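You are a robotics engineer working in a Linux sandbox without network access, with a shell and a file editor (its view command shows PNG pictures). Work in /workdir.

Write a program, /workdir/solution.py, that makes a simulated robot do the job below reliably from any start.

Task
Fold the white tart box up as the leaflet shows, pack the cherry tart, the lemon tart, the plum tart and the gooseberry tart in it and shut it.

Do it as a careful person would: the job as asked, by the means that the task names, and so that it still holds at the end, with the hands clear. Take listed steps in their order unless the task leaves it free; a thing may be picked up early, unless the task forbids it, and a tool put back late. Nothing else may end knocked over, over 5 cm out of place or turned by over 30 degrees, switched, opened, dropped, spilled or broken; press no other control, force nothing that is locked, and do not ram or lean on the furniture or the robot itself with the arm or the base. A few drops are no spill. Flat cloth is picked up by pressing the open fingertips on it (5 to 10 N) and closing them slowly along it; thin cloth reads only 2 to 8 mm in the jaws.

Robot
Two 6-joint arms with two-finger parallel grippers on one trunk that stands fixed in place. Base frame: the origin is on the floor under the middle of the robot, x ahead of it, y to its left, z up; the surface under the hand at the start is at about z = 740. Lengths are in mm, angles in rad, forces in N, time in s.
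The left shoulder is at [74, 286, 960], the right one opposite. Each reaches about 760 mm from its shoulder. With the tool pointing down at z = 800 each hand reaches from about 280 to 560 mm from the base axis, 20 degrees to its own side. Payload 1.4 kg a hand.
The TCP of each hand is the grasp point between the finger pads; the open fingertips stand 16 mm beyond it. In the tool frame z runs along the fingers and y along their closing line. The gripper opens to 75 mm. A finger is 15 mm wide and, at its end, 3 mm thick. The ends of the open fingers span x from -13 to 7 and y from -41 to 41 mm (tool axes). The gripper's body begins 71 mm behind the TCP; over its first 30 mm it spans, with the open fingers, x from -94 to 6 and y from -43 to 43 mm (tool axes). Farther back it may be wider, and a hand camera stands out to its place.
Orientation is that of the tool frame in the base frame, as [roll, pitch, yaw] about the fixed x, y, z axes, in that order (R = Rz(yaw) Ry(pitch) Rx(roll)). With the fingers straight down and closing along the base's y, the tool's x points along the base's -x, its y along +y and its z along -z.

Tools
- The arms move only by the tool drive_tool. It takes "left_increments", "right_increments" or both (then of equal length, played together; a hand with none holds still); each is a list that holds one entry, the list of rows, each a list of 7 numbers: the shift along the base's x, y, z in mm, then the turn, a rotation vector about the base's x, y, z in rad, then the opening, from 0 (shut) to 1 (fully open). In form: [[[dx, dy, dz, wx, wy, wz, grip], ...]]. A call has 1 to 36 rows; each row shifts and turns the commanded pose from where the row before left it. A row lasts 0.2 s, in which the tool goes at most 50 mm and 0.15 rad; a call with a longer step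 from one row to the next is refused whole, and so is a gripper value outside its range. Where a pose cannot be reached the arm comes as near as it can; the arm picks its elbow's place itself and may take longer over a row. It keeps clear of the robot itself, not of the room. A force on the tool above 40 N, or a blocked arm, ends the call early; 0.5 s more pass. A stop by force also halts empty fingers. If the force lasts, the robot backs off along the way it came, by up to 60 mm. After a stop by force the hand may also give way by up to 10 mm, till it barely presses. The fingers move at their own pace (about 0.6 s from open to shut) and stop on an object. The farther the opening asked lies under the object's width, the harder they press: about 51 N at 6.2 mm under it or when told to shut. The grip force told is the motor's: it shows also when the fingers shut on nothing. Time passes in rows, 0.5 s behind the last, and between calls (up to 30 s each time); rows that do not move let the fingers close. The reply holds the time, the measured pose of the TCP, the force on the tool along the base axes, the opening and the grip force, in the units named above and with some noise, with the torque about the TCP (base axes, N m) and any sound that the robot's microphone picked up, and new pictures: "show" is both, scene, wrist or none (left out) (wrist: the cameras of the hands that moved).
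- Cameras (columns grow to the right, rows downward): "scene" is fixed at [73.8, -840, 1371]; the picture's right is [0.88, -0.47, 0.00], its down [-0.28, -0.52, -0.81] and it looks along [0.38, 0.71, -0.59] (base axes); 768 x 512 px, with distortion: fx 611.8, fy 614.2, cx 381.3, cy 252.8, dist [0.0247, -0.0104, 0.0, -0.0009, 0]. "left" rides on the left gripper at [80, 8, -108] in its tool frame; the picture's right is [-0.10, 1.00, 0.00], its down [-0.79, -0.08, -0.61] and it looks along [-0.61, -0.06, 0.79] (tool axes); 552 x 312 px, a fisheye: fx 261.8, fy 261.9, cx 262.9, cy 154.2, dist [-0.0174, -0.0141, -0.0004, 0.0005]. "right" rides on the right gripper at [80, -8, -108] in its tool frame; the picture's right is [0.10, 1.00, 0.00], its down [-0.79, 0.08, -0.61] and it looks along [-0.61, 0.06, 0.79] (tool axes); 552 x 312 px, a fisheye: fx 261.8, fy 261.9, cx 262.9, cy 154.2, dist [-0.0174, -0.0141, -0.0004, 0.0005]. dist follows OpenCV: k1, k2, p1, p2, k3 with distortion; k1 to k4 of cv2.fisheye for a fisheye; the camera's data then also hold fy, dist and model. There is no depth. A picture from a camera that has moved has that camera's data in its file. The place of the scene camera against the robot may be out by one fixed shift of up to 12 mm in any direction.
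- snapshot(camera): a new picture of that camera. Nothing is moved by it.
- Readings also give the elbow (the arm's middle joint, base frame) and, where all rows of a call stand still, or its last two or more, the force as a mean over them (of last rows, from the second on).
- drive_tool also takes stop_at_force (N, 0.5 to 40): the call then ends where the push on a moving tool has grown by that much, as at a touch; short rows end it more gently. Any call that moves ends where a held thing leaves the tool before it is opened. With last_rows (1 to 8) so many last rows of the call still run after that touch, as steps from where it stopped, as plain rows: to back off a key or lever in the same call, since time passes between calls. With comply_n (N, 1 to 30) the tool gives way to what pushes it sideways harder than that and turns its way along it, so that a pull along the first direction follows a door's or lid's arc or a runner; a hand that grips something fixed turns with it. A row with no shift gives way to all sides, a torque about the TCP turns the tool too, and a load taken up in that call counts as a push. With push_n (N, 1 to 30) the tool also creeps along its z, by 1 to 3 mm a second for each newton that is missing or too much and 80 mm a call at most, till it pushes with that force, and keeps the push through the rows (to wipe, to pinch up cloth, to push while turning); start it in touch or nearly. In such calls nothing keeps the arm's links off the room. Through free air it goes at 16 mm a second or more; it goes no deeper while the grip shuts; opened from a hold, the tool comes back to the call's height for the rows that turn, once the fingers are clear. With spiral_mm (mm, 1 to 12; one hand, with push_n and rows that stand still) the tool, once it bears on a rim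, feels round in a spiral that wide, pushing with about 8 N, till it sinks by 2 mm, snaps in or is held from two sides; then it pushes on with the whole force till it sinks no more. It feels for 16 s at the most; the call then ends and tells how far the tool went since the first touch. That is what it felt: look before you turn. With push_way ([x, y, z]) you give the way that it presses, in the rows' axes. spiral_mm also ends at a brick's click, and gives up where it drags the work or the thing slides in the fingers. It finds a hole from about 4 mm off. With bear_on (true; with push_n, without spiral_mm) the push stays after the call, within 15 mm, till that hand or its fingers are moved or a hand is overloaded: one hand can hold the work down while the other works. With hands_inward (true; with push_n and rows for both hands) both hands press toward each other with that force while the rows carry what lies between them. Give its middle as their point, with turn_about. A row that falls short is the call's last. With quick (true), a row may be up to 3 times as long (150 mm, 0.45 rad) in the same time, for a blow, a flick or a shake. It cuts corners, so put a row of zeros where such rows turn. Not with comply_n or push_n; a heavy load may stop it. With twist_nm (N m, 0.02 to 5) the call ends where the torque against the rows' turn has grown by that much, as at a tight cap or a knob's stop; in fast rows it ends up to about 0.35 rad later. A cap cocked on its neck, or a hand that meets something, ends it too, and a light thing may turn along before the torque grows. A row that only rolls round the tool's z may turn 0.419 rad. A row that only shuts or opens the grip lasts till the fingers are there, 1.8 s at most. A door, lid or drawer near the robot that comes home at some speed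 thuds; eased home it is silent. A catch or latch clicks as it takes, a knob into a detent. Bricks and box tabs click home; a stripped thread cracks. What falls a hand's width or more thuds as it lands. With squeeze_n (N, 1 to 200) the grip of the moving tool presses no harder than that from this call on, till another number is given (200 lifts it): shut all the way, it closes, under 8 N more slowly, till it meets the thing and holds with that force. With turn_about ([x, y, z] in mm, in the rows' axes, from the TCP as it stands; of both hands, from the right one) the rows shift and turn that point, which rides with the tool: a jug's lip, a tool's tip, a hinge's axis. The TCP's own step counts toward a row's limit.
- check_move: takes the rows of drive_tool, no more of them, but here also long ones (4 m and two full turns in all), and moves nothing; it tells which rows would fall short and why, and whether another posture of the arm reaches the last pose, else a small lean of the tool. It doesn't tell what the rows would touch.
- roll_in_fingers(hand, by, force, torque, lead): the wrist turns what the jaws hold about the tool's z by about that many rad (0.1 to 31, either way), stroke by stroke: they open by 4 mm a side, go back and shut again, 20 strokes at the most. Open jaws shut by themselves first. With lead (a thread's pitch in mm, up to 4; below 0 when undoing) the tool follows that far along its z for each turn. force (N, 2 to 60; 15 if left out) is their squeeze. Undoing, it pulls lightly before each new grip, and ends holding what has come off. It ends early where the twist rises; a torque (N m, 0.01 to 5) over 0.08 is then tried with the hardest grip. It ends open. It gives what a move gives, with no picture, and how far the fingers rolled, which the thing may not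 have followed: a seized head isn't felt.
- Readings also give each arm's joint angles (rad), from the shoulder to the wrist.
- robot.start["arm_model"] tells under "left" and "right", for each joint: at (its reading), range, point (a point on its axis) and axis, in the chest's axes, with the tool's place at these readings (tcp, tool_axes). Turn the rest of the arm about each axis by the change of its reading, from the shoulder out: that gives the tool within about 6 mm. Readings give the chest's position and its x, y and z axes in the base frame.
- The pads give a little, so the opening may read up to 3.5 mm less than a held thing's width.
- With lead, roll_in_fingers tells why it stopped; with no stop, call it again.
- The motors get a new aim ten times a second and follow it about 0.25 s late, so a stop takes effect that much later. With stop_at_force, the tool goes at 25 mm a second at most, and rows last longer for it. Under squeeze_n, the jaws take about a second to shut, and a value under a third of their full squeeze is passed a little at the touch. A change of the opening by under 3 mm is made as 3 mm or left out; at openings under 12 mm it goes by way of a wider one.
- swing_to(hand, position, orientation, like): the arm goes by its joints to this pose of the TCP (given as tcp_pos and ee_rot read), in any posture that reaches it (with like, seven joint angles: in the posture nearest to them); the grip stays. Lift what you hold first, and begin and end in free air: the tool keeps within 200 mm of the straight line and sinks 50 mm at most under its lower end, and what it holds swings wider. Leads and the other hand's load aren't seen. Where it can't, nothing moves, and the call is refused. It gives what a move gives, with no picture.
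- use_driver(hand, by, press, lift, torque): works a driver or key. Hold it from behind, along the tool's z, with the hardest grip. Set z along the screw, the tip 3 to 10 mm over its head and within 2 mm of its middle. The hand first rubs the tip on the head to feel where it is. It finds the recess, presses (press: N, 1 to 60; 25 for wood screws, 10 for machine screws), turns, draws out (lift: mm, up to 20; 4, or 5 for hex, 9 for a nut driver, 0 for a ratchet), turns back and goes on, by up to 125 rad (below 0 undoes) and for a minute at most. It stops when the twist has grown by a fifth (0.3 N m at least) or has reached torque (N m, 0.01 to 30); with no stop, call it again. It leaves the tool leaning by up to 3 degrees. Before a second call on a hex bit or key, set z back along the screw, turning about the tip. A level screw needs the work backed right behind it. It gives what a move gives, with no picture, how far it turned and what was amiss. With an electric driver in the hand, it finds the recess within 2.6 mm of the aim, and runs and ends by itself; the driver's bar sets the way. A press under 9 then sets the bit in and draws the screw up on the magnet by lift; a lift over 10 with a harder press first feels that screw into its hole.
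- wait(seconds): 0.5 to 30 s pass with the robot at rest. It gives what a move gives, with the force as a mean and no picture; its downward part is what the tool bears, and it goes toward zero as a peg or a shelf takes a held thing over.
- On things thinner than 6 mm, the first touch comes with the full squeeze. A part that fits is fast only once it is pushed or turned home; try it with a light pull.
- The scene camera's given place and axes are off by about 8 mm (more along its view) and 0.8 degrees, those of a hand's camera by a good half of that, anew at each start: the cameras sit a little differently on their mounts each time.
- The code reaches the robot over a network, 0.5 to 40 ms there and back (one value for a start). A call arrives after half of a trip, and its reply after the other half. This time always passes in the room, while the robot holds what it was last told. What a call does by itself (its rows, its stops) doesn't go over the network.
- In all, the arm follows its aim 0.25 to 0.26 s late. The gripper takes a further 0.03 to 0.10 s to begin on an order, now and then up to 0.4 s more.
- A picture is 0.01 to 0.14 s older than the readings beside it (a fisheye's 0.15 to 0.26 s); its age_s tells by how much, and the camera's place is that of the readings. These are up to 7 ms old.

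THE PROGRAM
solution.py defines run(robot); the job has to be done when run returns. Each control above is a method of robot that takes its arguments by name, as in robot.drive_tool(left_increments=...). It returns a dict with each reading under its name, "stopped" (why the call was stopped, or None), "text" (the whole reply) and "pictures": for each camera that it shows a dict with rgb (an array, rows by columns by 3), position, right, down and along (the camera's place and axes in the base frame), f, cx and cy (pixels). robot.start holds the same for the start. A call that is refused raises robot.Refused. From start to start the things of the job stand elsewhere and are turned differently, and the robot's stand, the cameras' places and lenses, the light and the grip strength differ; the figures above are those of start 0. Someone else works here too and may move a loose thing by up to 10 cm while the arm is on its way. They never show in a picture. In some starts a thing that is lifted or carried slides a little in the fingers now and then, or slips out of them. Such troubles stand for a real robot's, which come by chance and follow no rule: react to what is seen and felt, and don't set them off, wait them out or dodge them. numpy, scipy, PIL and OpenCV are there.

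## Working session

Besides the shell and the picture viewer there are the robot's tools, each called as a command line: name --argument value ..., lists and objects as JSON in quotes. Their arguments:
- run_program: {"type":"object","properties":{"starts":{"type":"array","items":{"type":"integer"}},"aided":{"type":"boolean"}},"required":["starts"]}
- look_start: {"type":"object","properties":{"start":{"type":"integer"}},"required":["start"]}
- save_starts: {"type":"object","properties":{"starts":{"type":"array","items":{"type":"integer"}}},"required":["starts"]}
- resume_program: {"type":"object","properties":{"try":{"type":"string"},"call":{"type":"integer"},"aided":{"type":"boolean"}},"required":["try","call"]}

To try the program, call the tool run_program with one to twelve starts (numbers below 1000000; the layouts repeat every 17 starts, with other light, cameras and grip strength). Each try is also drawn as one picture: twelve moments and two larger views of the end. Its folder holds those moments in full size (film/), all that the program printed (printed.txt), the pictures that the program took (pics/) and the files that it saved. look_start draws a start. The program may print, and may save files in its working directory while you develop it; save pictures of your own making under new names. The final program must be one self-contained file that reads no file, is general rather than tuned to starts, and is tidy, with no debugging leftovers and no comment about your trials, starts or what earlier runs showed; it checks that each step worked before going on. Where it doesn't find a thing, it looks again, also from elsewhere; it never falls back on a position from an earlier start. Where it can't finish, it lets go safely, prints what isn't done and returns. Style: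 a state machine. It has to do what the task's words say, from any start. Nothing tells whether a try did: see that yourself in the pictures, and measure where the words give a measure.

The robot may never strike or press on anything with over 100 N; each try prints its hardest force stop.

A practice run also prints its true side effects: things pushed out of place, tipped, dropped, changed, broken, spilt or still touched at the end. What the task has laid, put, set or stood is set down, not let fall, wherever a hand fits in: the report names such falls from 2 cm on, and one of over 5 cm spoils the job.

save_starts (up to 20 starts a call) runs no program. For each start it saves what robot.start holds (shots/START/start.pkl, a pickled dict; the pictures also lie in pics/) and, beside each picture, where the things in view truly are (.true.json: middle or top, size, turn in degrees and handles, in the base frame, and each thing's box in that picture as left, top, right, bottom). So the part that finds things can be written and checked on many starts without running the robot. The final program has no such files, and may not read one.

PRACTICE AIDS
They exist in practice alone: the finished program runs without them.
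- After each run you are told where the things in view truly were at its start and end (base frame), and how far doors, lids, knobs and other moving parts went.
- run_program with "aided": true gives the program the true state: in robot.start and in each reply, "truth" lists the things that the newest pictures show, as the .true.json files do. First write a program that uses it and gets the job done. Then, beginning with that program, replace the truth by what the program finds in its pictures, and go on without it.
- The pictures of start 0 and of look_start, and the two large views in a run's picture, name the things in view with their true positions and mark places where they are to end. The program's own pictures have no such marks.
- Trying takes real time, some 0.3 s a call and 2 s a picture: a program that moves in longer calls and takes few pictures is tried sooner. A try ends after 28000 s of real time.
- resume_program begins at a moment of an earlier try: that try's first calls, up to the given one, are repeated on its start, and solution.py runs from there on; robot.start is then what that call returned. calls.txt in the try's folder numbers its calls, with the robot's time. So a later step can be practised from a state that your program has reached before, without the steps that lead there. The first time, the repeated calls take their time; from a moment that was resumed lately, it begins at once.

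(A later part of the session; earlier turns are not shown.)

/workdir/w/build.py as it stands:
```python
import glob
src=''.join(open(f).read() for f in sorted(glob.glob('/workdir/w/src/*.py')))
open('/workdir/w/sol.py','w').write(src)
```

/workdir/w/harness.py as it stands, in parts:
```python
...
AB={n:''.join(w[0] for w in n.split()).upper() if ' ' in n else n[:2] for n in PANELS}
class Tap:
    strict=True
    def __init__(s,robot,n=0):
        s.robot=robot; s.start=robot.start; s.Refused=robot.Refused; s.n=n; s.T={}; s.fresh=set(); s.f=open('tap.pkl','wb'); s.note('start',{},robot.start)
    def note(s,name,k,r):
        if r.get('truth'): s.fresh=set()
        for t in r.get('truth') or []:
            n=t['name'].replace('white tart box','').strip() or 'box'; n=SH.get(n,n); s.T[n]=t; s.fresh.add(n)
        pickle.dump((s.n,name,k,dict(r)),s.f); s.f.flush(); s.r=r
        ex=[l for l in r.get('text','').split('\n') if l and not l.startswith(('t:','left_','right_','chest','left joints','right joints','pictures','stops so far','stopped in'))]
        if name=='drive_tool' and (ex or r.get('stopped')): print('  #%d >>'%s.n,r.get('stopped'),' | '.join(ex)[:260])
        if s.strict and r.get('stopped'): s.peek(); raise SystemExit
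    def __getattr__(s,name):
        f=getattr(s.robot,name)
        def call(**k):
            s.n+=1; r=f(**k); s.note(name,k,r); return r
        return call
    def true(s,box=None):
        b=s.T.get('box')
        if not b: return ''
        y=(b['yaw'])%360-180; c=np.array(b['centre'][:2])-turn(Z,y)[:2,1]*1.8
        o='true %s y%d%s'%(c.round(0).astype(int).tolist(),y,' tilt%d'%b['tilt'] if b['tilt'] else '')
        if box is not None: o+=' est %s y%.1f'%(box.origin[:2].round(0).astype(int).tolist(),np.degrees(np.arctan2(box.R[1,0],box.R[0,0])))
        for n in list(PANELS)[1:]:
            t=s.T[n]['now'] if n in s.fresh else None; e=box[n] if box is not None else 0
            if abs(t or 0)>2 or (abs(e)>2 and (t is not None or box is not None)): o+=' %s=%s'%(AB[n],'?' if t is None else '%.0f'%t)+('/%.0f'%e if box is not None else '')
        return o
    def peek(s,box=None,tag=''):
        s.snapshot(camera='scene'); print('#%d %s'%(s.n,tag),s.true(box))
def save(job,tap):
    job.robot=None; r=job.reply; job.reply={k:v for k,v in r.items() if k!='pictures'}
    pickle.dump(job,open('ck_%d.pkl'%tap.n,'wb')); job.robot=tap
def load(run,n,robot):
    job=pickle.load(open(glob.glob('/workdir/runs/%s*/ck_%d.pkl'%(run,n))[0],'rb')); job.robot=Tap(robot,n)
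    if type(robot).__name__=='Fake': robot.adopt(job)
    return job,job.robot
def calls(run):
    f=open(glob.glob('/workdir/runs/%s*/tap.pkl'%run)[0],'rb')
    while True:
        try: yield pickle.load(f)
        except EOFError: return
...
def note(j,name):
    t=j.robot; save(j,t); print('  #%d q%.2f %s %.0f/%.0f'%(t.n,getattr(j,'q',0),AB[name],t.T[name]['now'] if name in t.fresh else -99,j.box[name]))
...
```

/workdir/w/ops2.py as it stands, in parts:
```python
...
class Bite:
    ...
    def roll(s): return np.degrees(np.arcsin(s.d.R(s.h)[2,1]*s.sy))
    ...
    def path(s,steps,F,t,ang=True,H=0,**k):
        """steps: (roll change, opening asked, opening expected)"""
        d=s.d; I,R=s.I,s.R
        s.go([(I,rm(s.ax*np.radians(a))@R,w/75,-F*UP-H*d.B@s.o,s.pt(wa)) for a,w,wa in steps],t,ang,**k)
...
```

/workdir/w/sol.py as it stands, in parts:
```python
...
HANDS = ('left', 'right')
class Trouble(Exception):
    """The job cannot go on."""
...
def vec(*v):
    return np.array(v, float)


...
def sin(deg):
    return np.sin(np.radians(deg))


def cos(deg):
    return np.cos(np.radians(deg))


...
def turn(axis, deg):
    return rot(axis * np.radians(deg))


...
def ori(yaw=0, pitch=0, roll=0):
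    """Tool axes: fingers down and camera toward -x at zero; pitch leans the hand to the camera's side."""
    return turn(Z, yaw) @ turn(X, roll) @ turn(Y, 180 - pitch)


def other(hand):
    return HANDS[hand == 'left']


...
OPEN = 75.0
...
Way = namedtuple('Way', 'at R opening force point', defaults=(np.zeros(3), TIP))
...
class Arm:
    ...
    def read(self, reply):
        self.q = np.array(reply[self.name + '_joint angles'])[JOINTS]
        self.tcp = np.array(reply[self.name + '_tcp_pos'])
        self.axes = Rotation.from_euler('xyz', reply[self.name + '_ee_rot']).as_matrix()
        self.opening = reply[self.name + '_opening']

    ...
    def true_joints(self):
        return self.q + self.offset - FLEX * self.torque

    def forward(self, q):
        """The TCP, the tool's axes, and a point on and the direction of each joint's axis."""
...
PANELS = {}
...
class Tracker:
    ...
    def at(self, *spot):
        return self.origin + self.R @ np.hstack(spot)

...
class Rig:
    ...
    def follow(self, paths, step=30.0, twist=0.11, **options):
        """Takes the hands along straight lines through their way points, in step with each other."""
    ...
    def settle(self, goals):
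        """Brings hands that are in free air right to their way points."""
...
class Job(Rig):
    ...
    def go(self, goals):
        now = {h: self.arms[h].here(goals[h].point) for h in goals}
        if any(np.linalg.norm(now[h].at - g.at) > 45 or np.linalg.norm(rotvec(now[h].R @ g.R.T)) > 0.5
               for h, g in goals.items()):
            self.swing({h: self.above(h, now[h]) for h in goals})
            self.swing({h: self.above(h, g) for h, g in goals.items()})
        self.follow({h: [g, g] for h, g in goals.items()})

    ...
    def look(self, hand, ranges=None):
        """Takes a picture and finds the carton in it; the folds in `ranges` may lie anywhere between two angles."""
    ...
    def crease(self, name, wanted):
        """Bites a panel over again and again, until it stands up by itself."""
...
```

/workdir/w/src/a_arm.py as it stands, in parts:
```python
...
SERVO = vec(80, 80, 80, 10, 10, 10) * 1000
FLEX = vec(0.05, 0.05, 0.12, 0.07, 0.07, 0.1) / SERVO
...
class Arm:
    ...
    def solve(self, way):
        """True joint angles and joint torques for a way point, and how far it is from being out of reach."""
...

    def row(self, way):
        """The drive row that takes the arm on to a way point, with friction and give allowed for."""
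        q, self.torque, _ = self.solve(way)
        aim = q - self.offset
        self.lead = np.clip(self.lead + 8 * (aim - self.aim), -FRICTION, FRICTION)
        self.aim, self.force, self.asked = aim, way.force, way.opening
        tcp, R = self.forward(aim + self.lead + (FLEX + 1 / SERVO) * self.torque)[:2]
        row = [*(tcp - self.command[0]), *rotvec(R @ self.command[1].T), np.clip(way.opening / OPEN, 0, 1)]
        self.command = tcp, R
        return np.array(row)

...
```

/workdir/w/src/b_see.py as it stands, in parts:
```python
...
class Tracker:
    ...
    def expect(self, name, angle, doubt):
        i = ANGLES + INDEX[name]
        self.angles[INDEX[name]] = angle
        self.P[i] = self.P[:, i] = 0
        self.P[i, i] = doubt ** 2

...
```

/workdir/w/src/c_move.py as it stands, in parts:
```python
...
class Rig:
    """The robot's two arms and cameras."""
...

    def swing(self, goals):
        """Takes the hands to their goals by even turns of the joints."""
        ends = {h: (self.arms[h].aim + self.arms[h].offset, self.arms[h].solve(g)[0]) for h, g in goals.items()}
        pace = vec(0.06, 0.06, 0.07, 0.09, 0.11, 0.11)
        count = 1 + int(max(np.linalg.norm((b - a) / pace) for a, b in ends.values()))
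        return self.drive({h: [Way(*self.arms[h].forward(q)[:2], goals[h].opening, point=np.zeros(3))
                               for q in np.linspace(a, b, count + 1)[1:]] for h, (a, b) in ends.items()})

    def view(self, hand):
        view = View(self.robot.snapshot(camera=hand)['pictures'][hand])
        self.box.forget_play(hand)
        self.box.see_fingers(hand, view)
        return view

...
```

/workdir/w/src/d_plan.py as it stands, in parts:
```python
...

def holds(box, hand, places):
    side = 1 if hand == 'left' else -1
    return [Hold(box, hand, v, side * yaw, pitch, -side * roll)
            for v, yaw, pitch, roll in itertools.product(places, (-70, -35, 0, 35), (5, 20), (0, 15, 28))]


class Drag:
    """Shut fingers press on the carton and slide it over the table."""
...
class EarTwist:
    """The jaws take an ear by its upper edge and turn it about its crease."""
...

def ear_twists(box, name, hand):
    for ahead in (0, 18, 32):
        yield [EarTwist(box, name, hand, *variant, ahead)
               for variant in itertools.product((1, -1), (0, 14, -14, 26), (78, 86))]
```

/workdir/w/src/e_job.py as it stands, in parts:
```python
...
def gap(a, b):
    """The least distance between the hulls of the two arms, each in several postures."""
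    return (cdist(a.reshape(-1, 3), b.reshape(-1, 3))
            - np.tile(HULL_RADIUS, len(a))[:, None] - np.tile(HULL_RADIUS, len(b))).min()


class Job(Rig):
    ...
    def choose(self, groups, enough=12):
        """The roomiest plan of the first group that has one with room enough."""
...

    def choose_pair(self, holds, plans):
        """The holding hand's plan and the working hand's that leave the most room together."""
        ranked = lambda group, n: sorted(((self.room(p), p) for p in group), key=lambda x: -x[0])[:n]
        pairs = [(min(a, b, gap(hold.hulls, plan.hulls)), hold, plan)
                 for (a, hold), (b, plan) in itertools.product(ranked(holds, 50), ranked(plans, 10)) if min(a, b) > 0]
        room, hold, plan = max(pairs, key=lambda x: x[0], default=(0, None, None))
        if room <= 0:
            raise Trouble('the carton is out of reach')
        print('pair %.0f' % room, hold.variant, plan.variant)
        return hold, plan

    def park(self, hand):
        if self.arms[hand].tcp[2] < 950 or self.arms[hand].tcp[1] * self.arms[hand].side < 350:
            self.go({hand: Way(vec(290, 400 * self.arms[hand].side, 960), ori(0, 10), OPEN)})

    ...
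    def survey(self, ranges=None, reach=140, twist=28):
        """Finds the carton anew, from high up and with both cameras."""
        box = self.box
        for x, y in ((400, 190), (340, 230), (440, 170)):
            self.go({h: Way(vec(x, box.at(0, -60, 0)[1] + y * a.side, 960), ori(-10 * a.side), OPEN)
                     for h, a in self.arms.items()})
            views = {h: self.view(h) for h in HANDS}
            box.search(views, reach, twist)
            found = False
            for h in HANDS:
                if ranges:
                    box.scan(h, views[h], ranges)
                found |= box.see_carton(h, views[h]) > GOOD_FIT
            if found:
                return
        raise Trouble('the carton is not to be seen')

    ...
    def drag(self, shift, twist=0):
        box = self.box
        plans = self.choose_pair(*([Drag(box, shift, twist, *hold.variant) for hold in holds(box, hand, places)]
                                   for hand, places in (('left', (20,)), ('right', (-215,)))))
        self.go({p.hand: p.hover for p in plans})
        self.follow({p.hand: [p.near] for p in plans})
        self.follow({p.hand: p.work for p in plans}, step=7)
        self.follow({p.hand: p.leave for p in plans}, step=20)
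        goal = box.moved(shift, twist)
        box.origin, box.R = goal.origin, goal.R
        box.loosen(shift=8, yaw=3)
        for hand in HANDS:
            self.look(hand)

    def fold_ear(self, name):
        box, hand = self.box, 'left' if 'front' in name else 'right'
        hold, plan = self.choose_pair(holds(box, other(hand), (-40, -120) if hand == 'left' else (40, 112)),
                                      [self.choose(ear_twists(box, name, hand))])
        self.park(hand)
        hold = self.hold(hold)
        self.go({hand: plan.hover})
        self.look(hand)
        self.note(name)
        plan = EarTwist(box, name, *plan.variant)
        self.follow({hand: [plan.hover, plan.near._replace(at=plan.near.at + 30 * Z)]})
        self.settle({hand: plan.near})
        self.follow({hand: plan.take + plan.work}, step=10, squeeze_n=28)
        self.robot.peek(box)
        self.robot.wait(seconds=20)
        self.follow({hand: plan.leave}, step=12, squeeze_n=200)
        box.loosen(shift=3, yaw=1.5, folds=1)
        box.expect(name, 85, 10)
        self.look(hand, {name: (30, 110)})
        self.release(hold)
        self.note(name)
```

```bash
cd /workdir; python - <<'E'
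p='w/src/e_job.py'; s=open(p).read()
a=s.index('    def choose_pair('); b=s.index('    def park(')
s=s[:a]+'''    def choose_pair(self, helpers, groups, enough=12):
        """Plans for a helping hand and a working hand that leave room for each other."""
        best, most, ranked = None, 0, {}
        rank = lambda plans, n: sorted((x for x in ((self.room(p), p) for p in plans) if x[0] > 0), key=lambda x: -x[0])[:n]
        for group in groups:
            for room, plan in rank(group, 6):
                hand = other(plan.hand)
                if hand not in ranked:
                    ranked[hand] = rank(helpers(hand), 100)
                for spare, helper in ranked[hand]:
                    least = min(room, spare, gap(helper.hulls, plan.hulls))
                    if least > most:
                        best, most = (helper, plan), least
            if most > enough:
                break
        if not best:
            raise Trouble('the carton is out of reach')
        print('pair %.0f' % most, best[0].variant, best[1].variant)
        return best

'''+s[b:]
s=s.replace("""        plans = self.choose_pair(*([Drag(box, shift, twist, *hold.variant) for hold in holds(box, hand, places)]
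                                   for hand, places in (('left', (20,)), ('right', (-215,)))))
""","""        drags = lambda hand: [Drag(box, shift, twist, *hold.variant)
                              for hold in holds(box, hand, [20 if hand == 'left' else -215])]
        plans = self.choose_pair(drags, [drags('left')])
""")
s=s.replace("""        box, hand = self.box, 'left' if 'front' in name else 'right'
        hold, plan = self.choose_pair(holds(box, other(hand), (-40, -120) if hand == 'left' else (40, 112)),
                                      [self.choose(ear_twists(box, name, hand))])
        self.park(hand)
""","""        box = self.box
        hold, plan = self.choose_pair(lambda hand: holds(box, hand, (40, 112, 170) if hand == 'left' else (-40, -120, -230)),
                                      ear_twists(box, name))
        hand = plan.hand
        self.park(hand)
""")
open(p,'w').write(s)
p='w/src/d_plan.py'; s=open(p).read()
s=s.replace("""def ear_twists(box, name, hand):
    for ahead in (0, 18, 32):
        yield [EarTwist(box, name, hand, *variant, ahead)
               for variant in itertools.product((1, -1), (0, 14, -14, 26), (78, 86))]""","""def ear_twists(box, name):
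    for ahead in (0, 18, 32):
        yield [EarTwist(box, name, *variant, ahead)
               for variant in itertools.product(HANDS, (1, -1), (0, 14, -14, 26), (78, 87))]""")
open(p,'w').write(s)
E
cat > solution.py <<'E'
import sys; sys.path.insert(0,'/workdir/w')
from harness import *
def run(robot):
    j,tap=load('055',206,robot); Tap.strict=False
    for n in ('far back','far front','near back','near front'):
        j.fold_ear(n+' ear')
    tap.peek(j.box)
E
python w/dry2.py 2>&1 | cut -c1-200 | tail -20
```

```text
pair 27 ('left', 170, -70, 5, -15, 12) ('right', 1, 14, 78, 0)
  #217 q0.75 FBE -99/1
#221  true [415, 47] y-10 est [383, 38] y-13.9 in=-0/2 NS=-0/77 FS=?/77
  #224 q0.75 FBE -99/85
pair 33 ('right', -230, 70, 5, 0, 12) ('left', -1, 26, 78, 18)
  #235 q0.75 FFE -99/0
#239  true [415, 47] y-10 est [383, 38] y-13.9 in=-0/2 NS=-0/77 FS=?/77 FBE=?/85
  #242 q0.75 FFE -99/85
pair 31 ('right', -230, 0, 5, 28, 12) ('left', 1, 0, 78, 0)
  #253 q0.75 NBE 0/-0
#257  true [415, 47] y-10 est [383, 38] y-13.9 in=-0/2 NS=-0/77 FS=?/77 FFE=?/85 FBE=?/85
  #260 q0.75 NBE 0/85
pair 40 ('right', -230, 70, 5, 0, 12) ('left', -1, 0, 78, 0)
  #271 q0.75 NFE -0/0
#275  true [415, 47] y-10 est [383, 38] y-13.9 in=-0/2 NS=-0/77 NBE=0/85 FS=?/77 FFE=?/85 FBE=?/85
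  #278 q0.75 NFE -0/85
#279  true [415, 47] y-10 est [383, 38] y-13.9 in=-0/2 NS=-0/77 NFE=-0/85 NBE=0/85 FS=?/77 FFE=?/85 FBE=?/85
14 dry done 64 calls 617 rows 2 s
```

resume_program --try "055_start14" --call 206 --aided true

```text
start 14: the program ran to its end; ended at 681 s after 96 calls; force stops 0; side effects: none; picture: runs/057_start14/film.png
truly, at the start (base frame, mm): white tart box middle [415.0, 49.0, 741.0], turned 170.0 degrees; cherry tart middle [439.0, 442.0, 750.0], turned 147.0 degrees; white tart box inside top [414.0, 47.0, 743.0], turned 170.0 degrees; lemon tart middle [543.0, 374.0, 750.0], turned -117.0 degrees; plum tart middle [332.0, -359.0, 750.0], turned -134.0 degrees; gooseberry tart middle [640.0, -308.0, 750.0], turned 64.0 degrees; white tart box right front ear middle [330.0, 179.0, 741.0], turned to -0.0 degrees (shut 90.0, open 0.0); white tart box wall top middle [440.0, 187.0, 741.0], turned to -0.0 degrees (shut 90.0, open 0.0); white tart box front wall middle [435.0, 159.0, 741.0], turned to -0.0 degrees (shut 90.0, open 0.0); white tart box inner wall middle [445.0, 215.0, 741.0], turned to -0.0 degrees (shut 90.0, open 0.0); white tart box right lid wing middle [279.0, -153.0, 741.0], turned to 0.0 degrees (shut 90.0, open 0.0); white tart box right side middle [309.0, 68.0, 741.0], turned to -0.0 degrees (shut 90.0, open 0.0); white tart box right back ear middle [289.0, -42.0, 741.0], turned to 0.0 degrees (shut 90.0, open 0.0); white tart box lid middle [375.0, -167.0, 741.0], turned to 0.0 degrees (shut 90.0, open 0.0); white tart box back wall middle [394.0, -62.0, 741.0], turned to -0.0 degrees (shut 90.0, open 0.0); white tart box lid flap middle [356.0, -268.0, 741.0], turned to 0.0 degrees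 (shut 90.0, open 0.0)
truly, at the end (base frame, mm): white tart box middle [387.0, 46.0, 742.0], turned 167.0 degrees; cherry tart middle [439.0, 442.0, 750.0], turned 147.0 degrees; white tart box inside top [386.0, 44.0, 743.0], turned 167.0 degrees; lemon tart middle [543.0, 374.0, 750.0], turned -117.0 degrees; plum tart middle [332.0, -359.0, 750.0], turned -134.0 degrees; gooseberry tart middle [640.0, -308.0, 750.0], turned 64.0 degrees; white tart box right front ear middle [350.0, 141.0, 773.0], turned to 88.6 degrees (shut 90.0, open 0.0); white tart box lid middle [336.0, -167.0, 741.0], turned to 0.0 degrees (shut 90.0, open 0.0); white tart box right side middle [302.0, 66.0, 767.0], turned to 77.5 degrees (shut 90.0, open 0.0); white tart box lid flap middle [312.0, -267.0, 742.0], turned to 0.0 degrees (shut 90.0, open 0.0); white tart box left lid wing middle [429.0, -193.0, 742.0], turned to 0.0 degrees (shut 90.0, open 0.0); white tart box right lid wing middle [241.0, -148.0, 742.0], turned to 0.1 degrees (shut 90.0, open 0.0); white tart box front wall middle [413.0, 155.0, 742.0], turned to 0.6 degrees (shut 90.0, open 0.0); white tart box wall top middle [420.0, 183.0, 742.0], turned to -0.1 degrees (shut 90.0, open 0.0); white tart box back wall middle [361.0, -63.0, 742.0], turned to -0.0 degrees (shut 90.0, open 0.0); white tart box left front ear middle [463.0, 113.0, 773.0], turned to 90.7 degrees (shut 90.0, open 0.0)
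truly, parts that move: white tart box right front ear turns from 90 (shut) to 0 (open) degrees: -0 at the start, -0 to 151.5 on the way, 88.6 at the end; white tart box wall top turns from 90 (shut) to 0 (open) degrees: -0 at the start, -0.1 to 0.3 on the way, -0.1 at the end; white tart box front wall turns from 90 (shut) to 0 (open) degrees: -0 at the start, -1.3 to 0.6 on the way, 0.6 at the end; white tart box inner wall turns from 90 (shut) to 0 (open) degrees: -0 at the start, -0 to 0.8 on the way, 0.1 at the end; white tart box right lid wing turns from 90 (shut) to 0 (open) degrees: 0 at the start, 0 to 0.1 on the way, 0.1 at the end; white tart box right side turns from 90 (shut) to 0 (open) degrees: -0 at the start, -0 to 78.6 on the way, 77.5 at the end; white tart box right back ear turns from 90 (shut) to 0 (open) degrees: 0 at the start, 0 to 151.1 on the way, 90.5 at the end; white tart box lid turns from 90 (shut) to 0 (open) degrees: 0 at the start, -0.1 to 1.8 on the way, 0 at the end
pair 27 ('left', 170, -70, 5, -15, 12) ('right', 1, 14, 78, 0)
  #219 q0.69 FBE 0/1
#226  true [384, 45] y-13 est [386, 36] y-14.2 in=1/2 NS=76/76 FS=77/77 FBE=152/1
  #230 q0.86 FBE 91/92
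pair 35 ('right', -230, 70, 5, 0, 12) ('left', -1, 26, 78, 18)
  #243 q0.49 FFE -0/1
#250  true [385, 44] y-13 est [385, 37] y-13.8 in=?/3 NS=?/76 FS=77/77 FFE=152/1 FBE=91/92
  #254 q0.71 FFE 91/91
pair 33 ('right', -230, 0, 5, 28, 12) ('left', 1, 0, 78, 0)
  #267 q0.76 NBE -0/-0
#273  true [385, 44] y-13 est [384, 39] y-13.9 ri=?/-2 in=?/3 ba=-2/-1 NS=78/75 NBE=151/-0 FS=77/78 FFE=?/90 FBE=91/91
  #277 q0.77 NBE 90/90
pair 40 ('right', -230, 70, 5, 0, 12) ('left', -1, 0, 78, 0)
  #290 q0.78 NFE -0/-1
#297  true [387, 44] y-13 est [384, 38] y-13.8 ri=-0/-3 in=?/4 NS=79/78 NFE=151/-1 NBE=?/91 FS=?/79 FFE=91/90 FBE=?/91
  #301 q0.70 NFE 89/89
#302  true [387, 44] y-13 est [386, 39] y-14.1 ri=-0/-3 in=?/4 NS=78/78 NFE=89/89 NBE=?/91 FS=?/79 FFE=91/90 FBE=?/91
```

```bash
cd /workdir; cat > solution.py <<'E'
import sys; sys.path.insert(0,'/workdir/w')
from harness import *
def run(robot):
    j,tap=load('057',301,robot); Tap.strict=False
    j.crease('rim',12)
    tap.peek(j.box)
E
python w/dry2.py 2>&1 | cut -c1-200 | tail -20
```

```text
  #307 q0.70 ri -0/-3
l -10 0 5 38 plan 29 | th-0 r0/22 w59/59 g0 in170 z13 sl0  #313 q0.70 ri -0/3
l -10 0 5 38 plan 34 | th-0 r0/22 w59/59 g0 in170 z13 sl0  #319 q0.70 ri -0/4
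l -10 0 5 38 plan 55 | th-0 r0/37 w60/60 g0 in171 z13 sl0  #325 q0.70 ri -0/10
#326  true [415, 47] y-10 est [386, 39] y-14.1 ri=-0/10 in=-0/10 NS=-0/78 NFE=-0/89 NBE=0/91 FS=?/79 FFE=?/90 FBE=?/91
14 dry done 24 calls 195 rows 0 s
```

resume_program --try "057_start14" --call 301 --aided true

```text
start 14: the program ran to its end; ended at 877 s after 127 calls; force stops 0; side effects: none; picture: runs/058_start14/film.png
truly, at the start (base frame, mm): white tart box middle [415.0, 49.0, 741.0], turned 170.0 degrees; cherry tart middle [439.0, 442.0, 750.0], turned 147.0 degrees; white tart box inside top [414.0, 47.0, 743.0], turned 170.0 degrees; lemon tart middle [543.0, 374.0, 750.0], turned -117.0 degrees; plum tart middle [332.0, -359.0, 750.0], turned -134.0 degrees; gooseberry tart middle [640.0, -308.0, 750.0], turned 64.0 degrees; white tart box right front ear middle [330.0, 179.0, 741.0], turned to -0.0 degrees (shut 90.0, open 0.0); white tart box wall top middle [440.0, 187.0, 741.0], turned to -0.0 degrees (shut 90.0, open 0.0); white tart box front wall middle [435.0, 159.0, 741.0], turned to -0.0 degrees (shut 90.0, open 0.0); white tart box inner wall middle [445.0, 215.0, 741.0], turned to -0.0 degrees (shut 90.0, open 0.0); white tart box right lid wing middle [279.0, -153.0, 741.0], turned to 0.0 degrees (shut 90.0, open 0.0); white tart box right side middle [309.0, 68.0, 741.0], turned to -0.0 degrees (shut 90.0, open 0.0); white tart box right back ear middle [289.0, -42.0, 741.0], turned to 0.0 degrees (shut 90.0, open 0.0); white tart box lid middle [375.0, -167.0, 741.0], turned to 0.0 degrees (shut 90.0, open 0.0); white tart box back wall middle [394.0, -62.0, 741.0], turned to -0.0 degrees (shut 90.0, open 0.0); white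 tart box lid flap middle [356.0, -268.0, 741.0], turned to 0.0 degrees (shut 90.0, open 0.0)
truly, at the end (base frame, mm): white tart box middle [388.0, 57.0, 742.0], turned 167.0 degrees; cherry tart middle [439.0, 442.0, 750.0], turned 147.0 degrees; white tart box inside top [388.0, 56.0, 743.0], turned 167.0 degrees; lemon tart middle [543.0, 374.0, 750.0], turned -117.0 degrees; plum tart middle [332.0, -359.0, 750.0], turned -134.0 degrees; gooseberry tart middle [640.0, -308.0, 750.0], turned 64.0 degrees; white tart box inner wall middle [425.0, 222.0, 750.0], turned to 16.8 degrees (shut 90.0, open 0.0); white tart box wall top middle [419.0, 195.0, 742.0], turned to 1.9 degrees (shut 90.0, open 0.0); white tart box front wall middle [413.0, 167.0, 742.0], turned to -0.0 degrees (shut 90.0, open 0.0); white tart box right front ear middle [349.0, 152.0, 773.0], turned to 88.6 degrees (shut 90.0, open 0.0); white tart box left front ear middle [463.0, 125.0, 772.0], turned to 90.8 degrees (shut 90.0, open 0.0); white tart box right side middle [303.0, 77.0, 767.0], turned to 77.4 degrees (shut 90.0, open 0.0); white tart box left side middle [473.0, 38.0, 767.0], turned to 78.3 degrees (shut 90.0, open 0.0); white tart box right back ear middle [312.0, -11.0, 773.0], turned to 90.0 degrees (shut 90.0, open 0.0); white tart box left back ear middle [427.0, -36.0, 772.0], turned to 90.3 degrees (shut 90.0, open 0.0); white tart box lid flap middle [317.0, -256.0, 742.0], turned to 0.0 degrees (shut 90.0, open 0.0)
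truly, parts that move: white tart box right front ear turns from 90 (shut) to 0 (open) degrees: -0 at the start, -0 to 151.5 on the way, 88.6 at the end; white tart box wall top turns from 90 (shut) to 0 (open) degrees: -0 at the start, -0.1 to 17.1 on the way, 1.9 at the end; white tart box front wall turns from 90 (shut) to 0 (open) degrees: -0 at the start, -1.3 to 0.6 on the way, -0 at the end; white tart box inner wall turns from 90 (shut) to 0 (open) degrees: -0 at the start, -0 to 43.9 on the way, 16.8 at the end; white tart box right lid wing turns from 90 (shut) to 0 (open) degrees: 0 at the start, 0 to 0.1 on the way, 0.1 at the end; white tart box right side turns from 90 (shut) to 0 (open) degrees: -0 at the start, -0 to 78.6 on the way, 77.4 at the end; white tart box right back ear turns from 90 (shut) to 0 (open) degrees: 0 at the start, 0 to 151.1 on the way, 90 at the end; white tart box lid turns from 90 (shut) to 0 (open) degrees: 0 at the start, 0 to 1.8 on the way, 0 at the end
  #308 q0.74 ri -0/-3
l -10 0 5 38 plan 29 | th14 r23/22 w61/59 g8 in8 z1 sl-1  #318 q0.74 ri 1/3
l -10 0 5 38 plan 28 | th15 r22/22 w66/59 g9 in13 z1 sl0  #329 q0.75 ri 1/4
l -10 0 5 38 plan 30 | th14 r24/22 w61/59 g8 in9 z1 sl-1  #340 q0.75 ri 1/3
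l -10 0 5 38 plan 31 | th15 r22/22 w64/59 g8 in12 z1 sl-1  #351 q0.74 ri 1/3
l -10 0 5 38 plan 31 | th15 r23/22 w61/59 g8 in9 z1 sl-1  #362 q0.73 ri 2/3
l -10 0 5 38 plan 31 | th15 r22/22 w64/59 g8 in13 z1 sl-2  #372 q0.77 ri 2/4
l -10 0 5 38 plan 32 | th14 r23/22 w63/59 g8 in11 z1 sl-2  #383 q0.73 ri 2/4
l -10 0 5 38 plan 32 | th14 r23/22 w61/59 g8 in9 z1 sl-2  #394 q0.73 ri 2/3
l -10 0 5 38 plan 34 | th14 r22/22 w64/59 g7 in14 z1 sl-2  #405 q0.72 ri 2/4
l -10 0 5 38 plan 35 | th12 r23/22 w61/59 g9 in11 z1 sl-2  #416 q0.75 ri 2/5
l -10 0 5 38 plan 54 | th17 r35/37 w59/60 g0 in12 z1 sl3  #427 q0.73 ri 2/10
#428  true [388, 55] y-13 est [384, 50] y-13.4 ri=2/10 in=17/4 NS=77/78 NFE=89/89 NBE=90/89 FS=78/78 FFE=91/90 FBE=90/91
```

```bash
cd /workdir; python - <<'E'
import sys; sys.path.insert(0,'/workdir/w')
from harness import *
o=[]
for n,name,k,r in calls('058'):
    T={t['name'].replace('white tart box ',''):t for t in r.get('truth') or []}
    if 'inner wall' in T and name=='snapshot': o.append('%d:%.0f/%.0f'%(n,T['wall top']['now'] if 'wall top' in T else -9,T['inner wall']['now']))
print(*o)
E
cat w/t11.py; cd w; python t11.py 058 308 318 427
```

```text
308:-0/0 315:14/17 318:1/2 326:15/20 329:1/4 337:14/22 340:1/5 348:15/23 351:1/6 359:15/24 362:2/6 369:15/26 372:2/7 380:14/27 383:2/8 391:14/29 394:2/9 402:14/30 405:2/10 413:12/33 416:2/12 424:17/44 427:2/17 428:2/17
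from harness import *
run=sys.argv[1]; C={n:r for n,name,k,r in calls(run) if name=='snapshot' and k['camera']!='scene'}; ims=[]
for n in map(int,sys.argv[2:]):
    j=pickle.load(open(glob.glob('/workdir/runs/%s*/ck_%d.pkl'%(run,n))[0],'rb')); h,p=next(iter(C[n]['pictures'].items())); v=View(p)
    T={SH.get(t['name'].replace('white tart box','').strip()):t['now'] for t in C[n]['truth'] if 'now' in t}
    for k,a in T.items(): j.box.expect(k,a,3 if abs(a)>1 else 0.5)
    j.box.loosen(3,1); q=j.box.see_carton(h,v); e,g=j.box.last[:2]
    print(n,'q%.2f'%q,' '.join('%s %.0f/%.1f'%(AB[k],a,j.box[k]) for k,a in T.items() if a>1),[(int((e.look==k).sum()),round(float(g[e.look==k].mean()),2)) for k in range(5) if (e.look==k).any()]); ims.append(draw(v,j.box.last))
cv2.imwrite('m.png',np.vstack(ims[-2:]))
308 q0.75 NFE 89/87.7 FFE 91/89.8 NS 78/77.5 FS 77/78.2 NBE 90/89.4 FBE 91/92.0 [(68, 0.88), (26, 1.0), (96, 0.33), (34, 0.9), (20, 0.53)]
318 q0.74 in 2/2.4 NFE 89/87.6 FFE 91/89.8 NS 78/77.2 FS 77/78.2 NBE 90/89.8 FBE 91/91.6 [(67, 0.88), (25, 0.94), (94, 0.32), (33, 0.79), (20, 0.53)]
427 q0.78 in 17/15.4 ri 2/1.0 NFE 89/88.4 FFE 91/89.8 NS 77/77.4 FS 78/79.9 NBE 90/89.4 FBE 90/89.0 [(83, 0.82), (33, 0.97), (107, 0.43), (32, 0.86), (12, 0.79)]
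```

View /workdir/w/m.png

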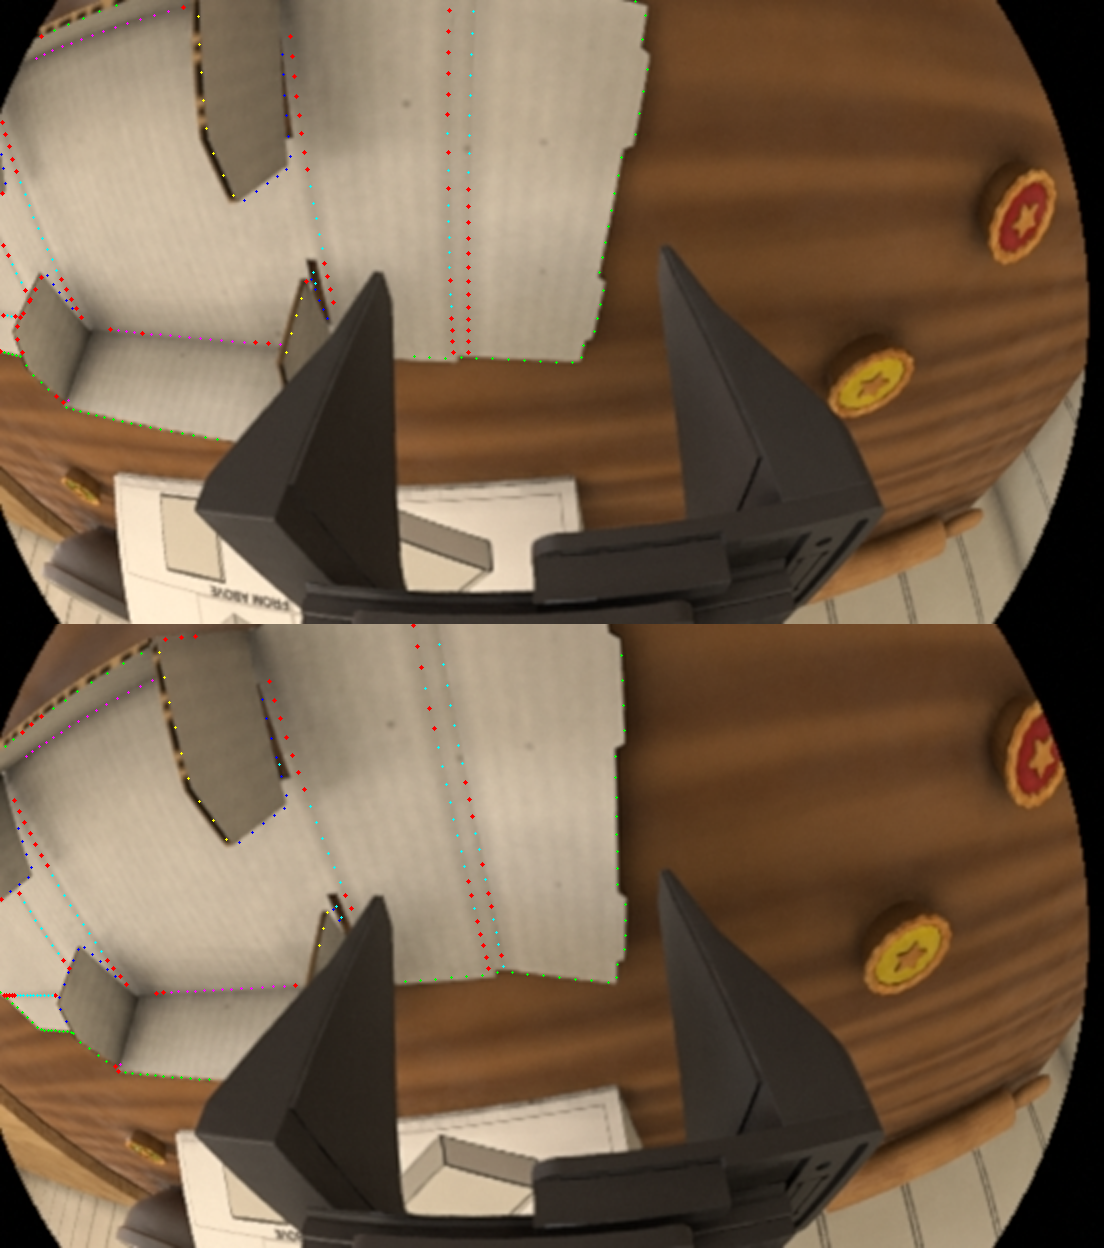

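```bash
cd /workdir; cat >> w/src/d_plan.py <<'E'


class WallRoll:
    """A fingertip raises the front wall and rolls the inner wall over the ears; then the jaws press both together."""
    touched = ('front', 'rim', 'inner', 'near front ear', 'far front ear')

    def __init__(self, box, hand, flip, pitch, lean):
        self.hand, self.variant = hand, (hand, flip, pitch, lean)
        crease = PANELS['front'].hinge[1]

        def way(inward, z, opening=0.0, share=1.0, push=(0, 0)):
            R = box.R @ turn(X, -lean * share) @ ori(flip, pitch)
            tip = vec(7 if pitch > 0 else -10, -np.sign(box.R[:, 1] @ R[:, 1]) * (opening / 2 + 1.5), 16)
            return Way(box.at(0, crease - inward, z), R, opening, box.R @ vec(0, -push[0], push[1]), tip)

        self.hover, self.near = way(-122, 75), way(-122, 5.5)
        self.lift = [way(-93, 5.5)] + [way(-91 * cos(a), 1.5 + 91 * sin(a), 0, 1 - a / 250, 2.5 * vec(sin(a), cos(a)))
                                       for a in range(10, 95, 12)]
        self.roll = [way(24, 83, 32, 0.6, (3, -2)), way(34, 68, 44, 0.6, (2, -5)), way(37, 57, 46, 0.6, (0, -6)),
                     way(35, 44, 38, 0.5, (-1, -6)), way(30, 32, 30, 0.3, (0, -5)), way(19, 23, 19, 0.1, (0, -3))]
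        self.pinch = [way(9.5, 21, 9.5, 0, (0, -2))._replace(opening=0)] * 8
        self.leave = [way(20, 23, 31, 0)] * 3 + [way(20, 70, 31, 0), way(42, 85, OPEN, 0)]

    def ways(self):
        return [self.hover, self.near] + self.lift[::2] + self.roll[::2] + self.pinch[:1] + self.leave[-1:]


def wall_rolls(box):
    for lean in (25, 16):
        yield [WallRoll(box, *variant, lean) for variant in itertools.product(HANDS, (0, 180), (5, -5, 18, -18))]
E
cat > solution.py <<'E'
import sys; sys.path.insert(0,'/workdir/w')
from harness import *
def run(robot):
    j,tap=load('058',427,robot); Tap.strict=False; box=j.box
    box.expect('rim',2,1); box.expect('inner',17,3)
    hold,plan=j.choose_pair(lambda h:holds(box,h,(-30,),17),wall_rolls(box)); hand=plan.hand
    j.go({hand:plan.hover._replace(at=plan.hover.at+50*Y)})
    hold=j.hold(hold)
    j.go({hand:plan.hover}); j.look(hand); j.note('inner')
    plan=WallRoll(box,*plan.variant)
    j.follow({hand:[plan.hover,plan.near._replace(at=plan.near.at+15*Z)]}); j.settle({hand:plan.near})
    for part in (plan.lift[:2],plan.lift[2:5],plan.lift[5:],plan.roll[:1],plan.roll[1:3],plan.roll[3:4],plan.roll[4:5],plan.roll[5:],plan.pinch,plan.leave):
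        j.follow({hand:part},step=8,squeeze_n=28); a=j.arms[hand]; t,R=a.forward(a.true_joints())[:2]
        print(box.R.T@(t+R@part[-1].point-part[-1].at),'w%.0f g%.0f'%(a.opening,j.reply[hand+'_grip_force']),end=' '); tap.peek()
    save(j,tap)
E
sed -i 's/^def holds(box, hand, places):/def holds(box, hand, places, force=12):/; s/return \[Hold(box, hand, v, side \* yaw, pitch, -side \* roll)$/return [Hold(box, hand, v, side * yaw, pitch, -side * roll, force)/' w/src/d_plan.py
python w/dry2.py 2>&1 | cut -c1-120 | tail -20
```

```text
pair 25 ('right', -30, 35, 20, 15, 17) ('left', 0, 18, 25)
  #438 q0.73 in -0/17
[ 2.1 -5.3  8.9] w0 g0 #442  true [415, 47] y-10
[  4.6 -10.5  11.7] w0 g0 #444  true [415, 47] y-10
[  4.3 -13.2   7.9] w0 g0 #446  true [415, 47] y-10
[ -9.  -11.8  -7.9] w32 g0 #448  true [415, 47] y-10
[-20.4   9.8 -23.5] w46 g0 #450  true [415, 47] y-10
[-21.4  14.4 -23.7] w38 g0 #452  true [415, 47] y-10
[-12.2   5.7 -15.5] w30 g0 #454  true [415, 47] y-10
[ -9.6   3.  -10.2] w19 g0 #456  true [415, 47] y-10
[-6.6  2.  -7.6] w0 g0 #458  true [415, 47] y-10
[2.9 1.4 5.9] w75 g0 #460  true [415, 47] y-10
14 dry done 23 calls 128 rows 0 s
```

resume_program --try "058_start14" --call 427 --aided true

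```text
start 14: the program ran to its end; ended at 919 s after 38 calls; force stops 0; side effects: gk carton is still touched; picture: runs/059_start14/film.png
truly, at the start (base frame, mm): white tart box middle [415.0, 49.0, 741.0], turned 170.0 degrees; cherry tart middle [439.0, 442.0, 750.0], turned 147.0 degrees; white tart box inside top [414.0, 47.0, 743.0], turned 170.0 degrees; lemon tart middle [543.0, 374.0, 750.0], turned -117.0 degrees; plum tart middle [332.0, -359.0, 750.0], turned -134.0 degrees; gooseberry tart middle [640.0, -308.0, 750.0], turned 64.0 degrees; white tart box right front ear middle [330.0, 179.0, 741.0], turned to -0.0 degrees (shut 90.0, open 0.0); white tart box wall top middle [440.0, 187.0, 741.0], turned to -0.0 degrees (shut 90.0, open 0.0); white tart box front wall middle [435.0, 159.0, 741.0], turned to -0.0 degrees (shut 90.0, open 0.0); white tart box inner wall middle [445.0, 215.0, 741.0], turned to -0.0 degrees (shut 90.0, open 0.0); white tart box right lid wing middle [279.0, -153.0, 741.0], turned to 0.0 degrees (shut 90.0, open 0.0); white tart box right side middle [309.0, 68.0, 741.0], turned to -0.0 degrees (shut 90.0, open 0.0); white tart box right back ear middle [289.0, -42.0, 741.0], turned to 0.0 degrees (shut 90.0, open 0.0); white tart box lid middle [375.0, -167.0, 741.0], turned to 0.0 degrees (shut 90.0, open 0.0); white tart box back wall middle [394.0, -62.0, 741.0], turned to -0.0 degrees (shut 90.0, open 0.0); white tart box lid flap middle [356.0, -268.0, 741.0], turned to 0.0 degrees (shut 90.0, open 0.0)
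truly, at the end (base frame, mm): white tart box middle [388.0, 57.0, 741.0], turned 167.0 degrees; cherry tart middle [439.0, 442.0, 750.0], turned 147.0 degrees; lemon tart middle [543.0, 374.0, 750.0], turned -117.0 degrees; plum tart middle [332.0, -359.0, 750.0], turned -134.0 degrees; gooseberry tart middle [640.0, -308.0, 750.0], turned 64.0 degrees; white tart box inner wall middle [412.0, 166.0, 809.0], turned to 63.3 degrees (shut 90.0, open 0.0); white tart box wall top middle [415.0, 176.0, 784.0], turned to 4.6 degrees (shut 90.0, open 0.0); white tart box right back ear middle [312.0, -11.0, 773.0], turned to 90.0 degrees (shut 90.0, open 0.0); white tart box back wall middle [363.0, -52.0, 741.0], turned to 0.0 degrees (shut 90.0, open 0.0); white tart box left back ear middle [427.0, -36.0, 772.0], turned to 90.3 degrees (shut 90.0, open 0.0); white tart box front wall middle [411.0, 158.0, 761.0], turned to 50.4 degrees (shut 90.0, open 0.0); white tart box right front ear middle [350.0, 152.0, 773.0], turned to 88.2 degrees (shut 90.0, open 0.0); white tart box left front ear middle [463.0, 127.0, 772.0], turned to 88.3 degrees (shut 90.0, open 0.0); white tart box right side middle [303.0, 77.0, 767.0], turned to 77.5 degrees (shut 90.0, open 0.0); white tart box left side middle [472.0, 38.0, 767.0], turned to 78.7 degrees (shut 90.0, open 0.0); white tart box lid middle [340.0, -156.0, 742.0], turned to -0.0 degrees (shut 90.0, open 0.0)
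truly, parts that move: white tart box right front ear turns from 90 (shut) to 0 (open) degrees: -0 at the start, -0 to 96.4 on the way, 88.2 at the end; white tart box wall top turns from 90 (shut) to 0 (open) degrees: -0 at the start, -0.1 to 17.1 on the way, 4.6 at the end; white tart box front wall turns from 90 (shut) to 0 (open) degrees: -0 at the start, -0.1 to 91.7 on the way, 50.4 at the end; white tart box inner wall turns from 90 (shut) to 0 (open) degrees: -0 at the start, -0 to 116.2 on the way, 63.3 at the end; white tart box right lid wing turns from 90 (shut) to 0 (open) degrees: 0 at the start, 0 to 0.1 on the way, 0.1 at the end; white tart box right side turns from 90 (shut) to 0 (open) degrees: -0 at the start, -0 to 83.3 on the way, 77.5 at the end; white tart box right back ear turns from 90 (shut) to 0 (open) degrees: 0 at the start, 0 to 90.4 on the way, 90 at the end; white tart box lid turns from 90 (shut) to 0 (open) degrees: 0 at the start, 0 to 0 on the way, -0 at the end
pair 25 ('right', -30, 35, 20, 15, 17) ('left', 0, 18, 25)
  #440 q0.63 in 17/16
[-0.7  6.8  1.9] w0 g41 #447  true [388, 55] y-13 fr=2 ri=7 in=25 NS=77 NFE=89 NBE=90 FS=78 FFE=91 FBE=90
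[ 0.4 -2.9  1.3] w0 g42 #449  true [388, 55] y-13 fr=30 ri=12 in=33 NS=77 NFE=89 NBE=90 FS=78 FFE=91 FBE=90
[ 2.5 -5.2  2.9] w0 g41 #451  true [388, 55] y-13 fr=81 ri=10 in=29 NS=77 NFE=89 NBE=90 FS=78 FFE=91 FBE=90
[  2.4 -10.6   6. ] w32 g0 #453  true [388, 55] y-13 fr=91 ri=13 in=36 NS=77 NFE=93 NBE=90 FS=78 FFE=92 FBE=90
[ 1.6 -6.   5.7] w47 g2 #455  true [388, 55] y-13 fr=92 ri=12 in=75 NS=78 NFE=96 NBE=90 FS=78 FFE=97 FBE=90
[ 1.6 -4.2 13.9] w39 g5 #457  true [388, 55] y-13 fr=91 ri=10 in=83 NS=79 NFE=96 NBE=90 FS=79 FFE=97 FBE=90
[ 1.9 -3.3 21.5] w34 g20 #459  true [388, 55] y-13 fr=91 ri=4 in=97 NS=80 NFE=94 NBE=90 FS=80 FFE=94 FBE=90
[ 2.1 -5.  23.8] w26 g22 #461  true [388, 55] y-13 fr=90 ri=10 in=108 NS=82 NFE=90 NBE=90 FS=82 FFE=90 FBE=90
[ 2.6 -5.3 24.3] w21 g26 #463  true [388, 55] y-13 fr=90 ri=13 in=116 NS=83 NFE=90 NBE=90 FS=83 FFE=90 FBE=90
[-0.1  1.2 -0.9] w75 g0 #465  true [388, 55] y-13 fr=50 ri=5 in=63 NS=78 NFE=88 NBE=90 FS=79 FFE=88 FBE=90
```

```bash
cd /workdir; python - <<'E'
p='w/src/a_arm.py'; s=open(p).read()
s=s.replace("""    def row(self, way):""","""    def shortfall(self, way):
        \"\"\"How far the tool is from a way point, and the further force that would take it there.\"\"\"
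        tcp, R, points, axes = self.forward(self.true_joints())
        miss = way.at - tcp - R @ way.point
        J = np.cross(axes, way.at - points)
        return miss, np.linalg.solve(J.T @ (J * (FLEX + 1 / SERVO)[:, None]), miss)

    def row(self, way):""")
open(p,'w').write(s)
p='w/src/c_move.py'; s=open(p).read()
s=s.replace("""    def swing(self, goals):""","""    def push_along(self, hand, ways, most, **options):
        \"\"\"Follows way points against a load, pushing harder, up to `most`, wherever the tool falls short.\"\"\"
        extra = np.zeros(3)
        for way in ways:
            for _ in range(3):
                force = way.force + extra
                force *= min(1, most / (np.linalg.norm(force) + 1e-6))
                if not self.follow({hand: [way._replace(force=force)]}, step=8, **options):
                    return False
                miss, wanting = self.arms[hand].shortfall(way)
                extra = force - way.force + 0.7 * wanting * min(1, 5 / np.linalg.norm(wanting))
                if np.linalg.norm(miss) < 5:
                    break
            self.watch(hand, miss, force)
        return True

    def swing(self, goals):""")
open(p,'w').write(s)
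s=open('w/harness.py').read()
s+='''
def watch(j,h,miss,force):
    B=j.box.R.T; print(B@miss,B@force,'w%.0f g%.0f'%(j.arms[h].opening,j.reply[h+'_grip_force']),end=' '); j.robot.peek()
Rig.watch=watch
'''
s=s.replace("""        o='true %s y%d%s'""","""        o='%s y%d%s'""")
s=s.replace("if abs(t or 0)>2 or (abs(e)>2 and (t is not None or box is not None)):","if (abs(t or 0)>2 or (abs(e)>2 and (t is not None or box is not None))) and AB[n] not in s.mute:")
s=s.replace("    strict=True\n","    strict=True; mute=()\n")
open('w/harness.py','w').write(s)
E
cat > solution.py <<'E'
import sys; sys.path.insert(0,'/workdir/w')
from harness import *
def run(robot):
    j,tap=load('059',440,robot); Tap.strict=False; box=j.box; Tap.mute=('NBE','FBE','FS','FFE')
    plan=WallRoll(box,'left', 0, 18, 25); hand='left'
    j.follow({hand:[plan.hover,plan.near._replace(at=plan.near.at+15*Z)]}); j.settle({hand:plan.near})
    j.follow({hand:plan.lift},step=8,squeeze_n=28)
    j.push_along(hand,plan.roll,16)
    for part in (plan.pinch,):
        j.follow({hand:[w._replace(force=j.arms[hand].force) for w in part]},step=8,squeeze_n=28); a=j.arms[hand]; t,R=a.forward(a.true_joints())[:2]
        print(box.R.T@(t+R@part[-1].point-part[-1].at),'w%.0f g%.0f'%(a.opening,j.reply[hand+'_grip_force']),end=' '); tap.peek()
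    save(j,tap); j.view('left'); j.view('right')
E
python w/dry2.py 2>&1 | cut -c1-120 | tail -3
```

```text
[-1.   0.1 -1.7] [-0.6  0.3  2.7] w19 g0 #463  [415, 47] y-10
[0.8 1.  1.7] w0 g0 #465  [415, 47] y-10
14 dry done 18 calls 61 rows 0 s
```

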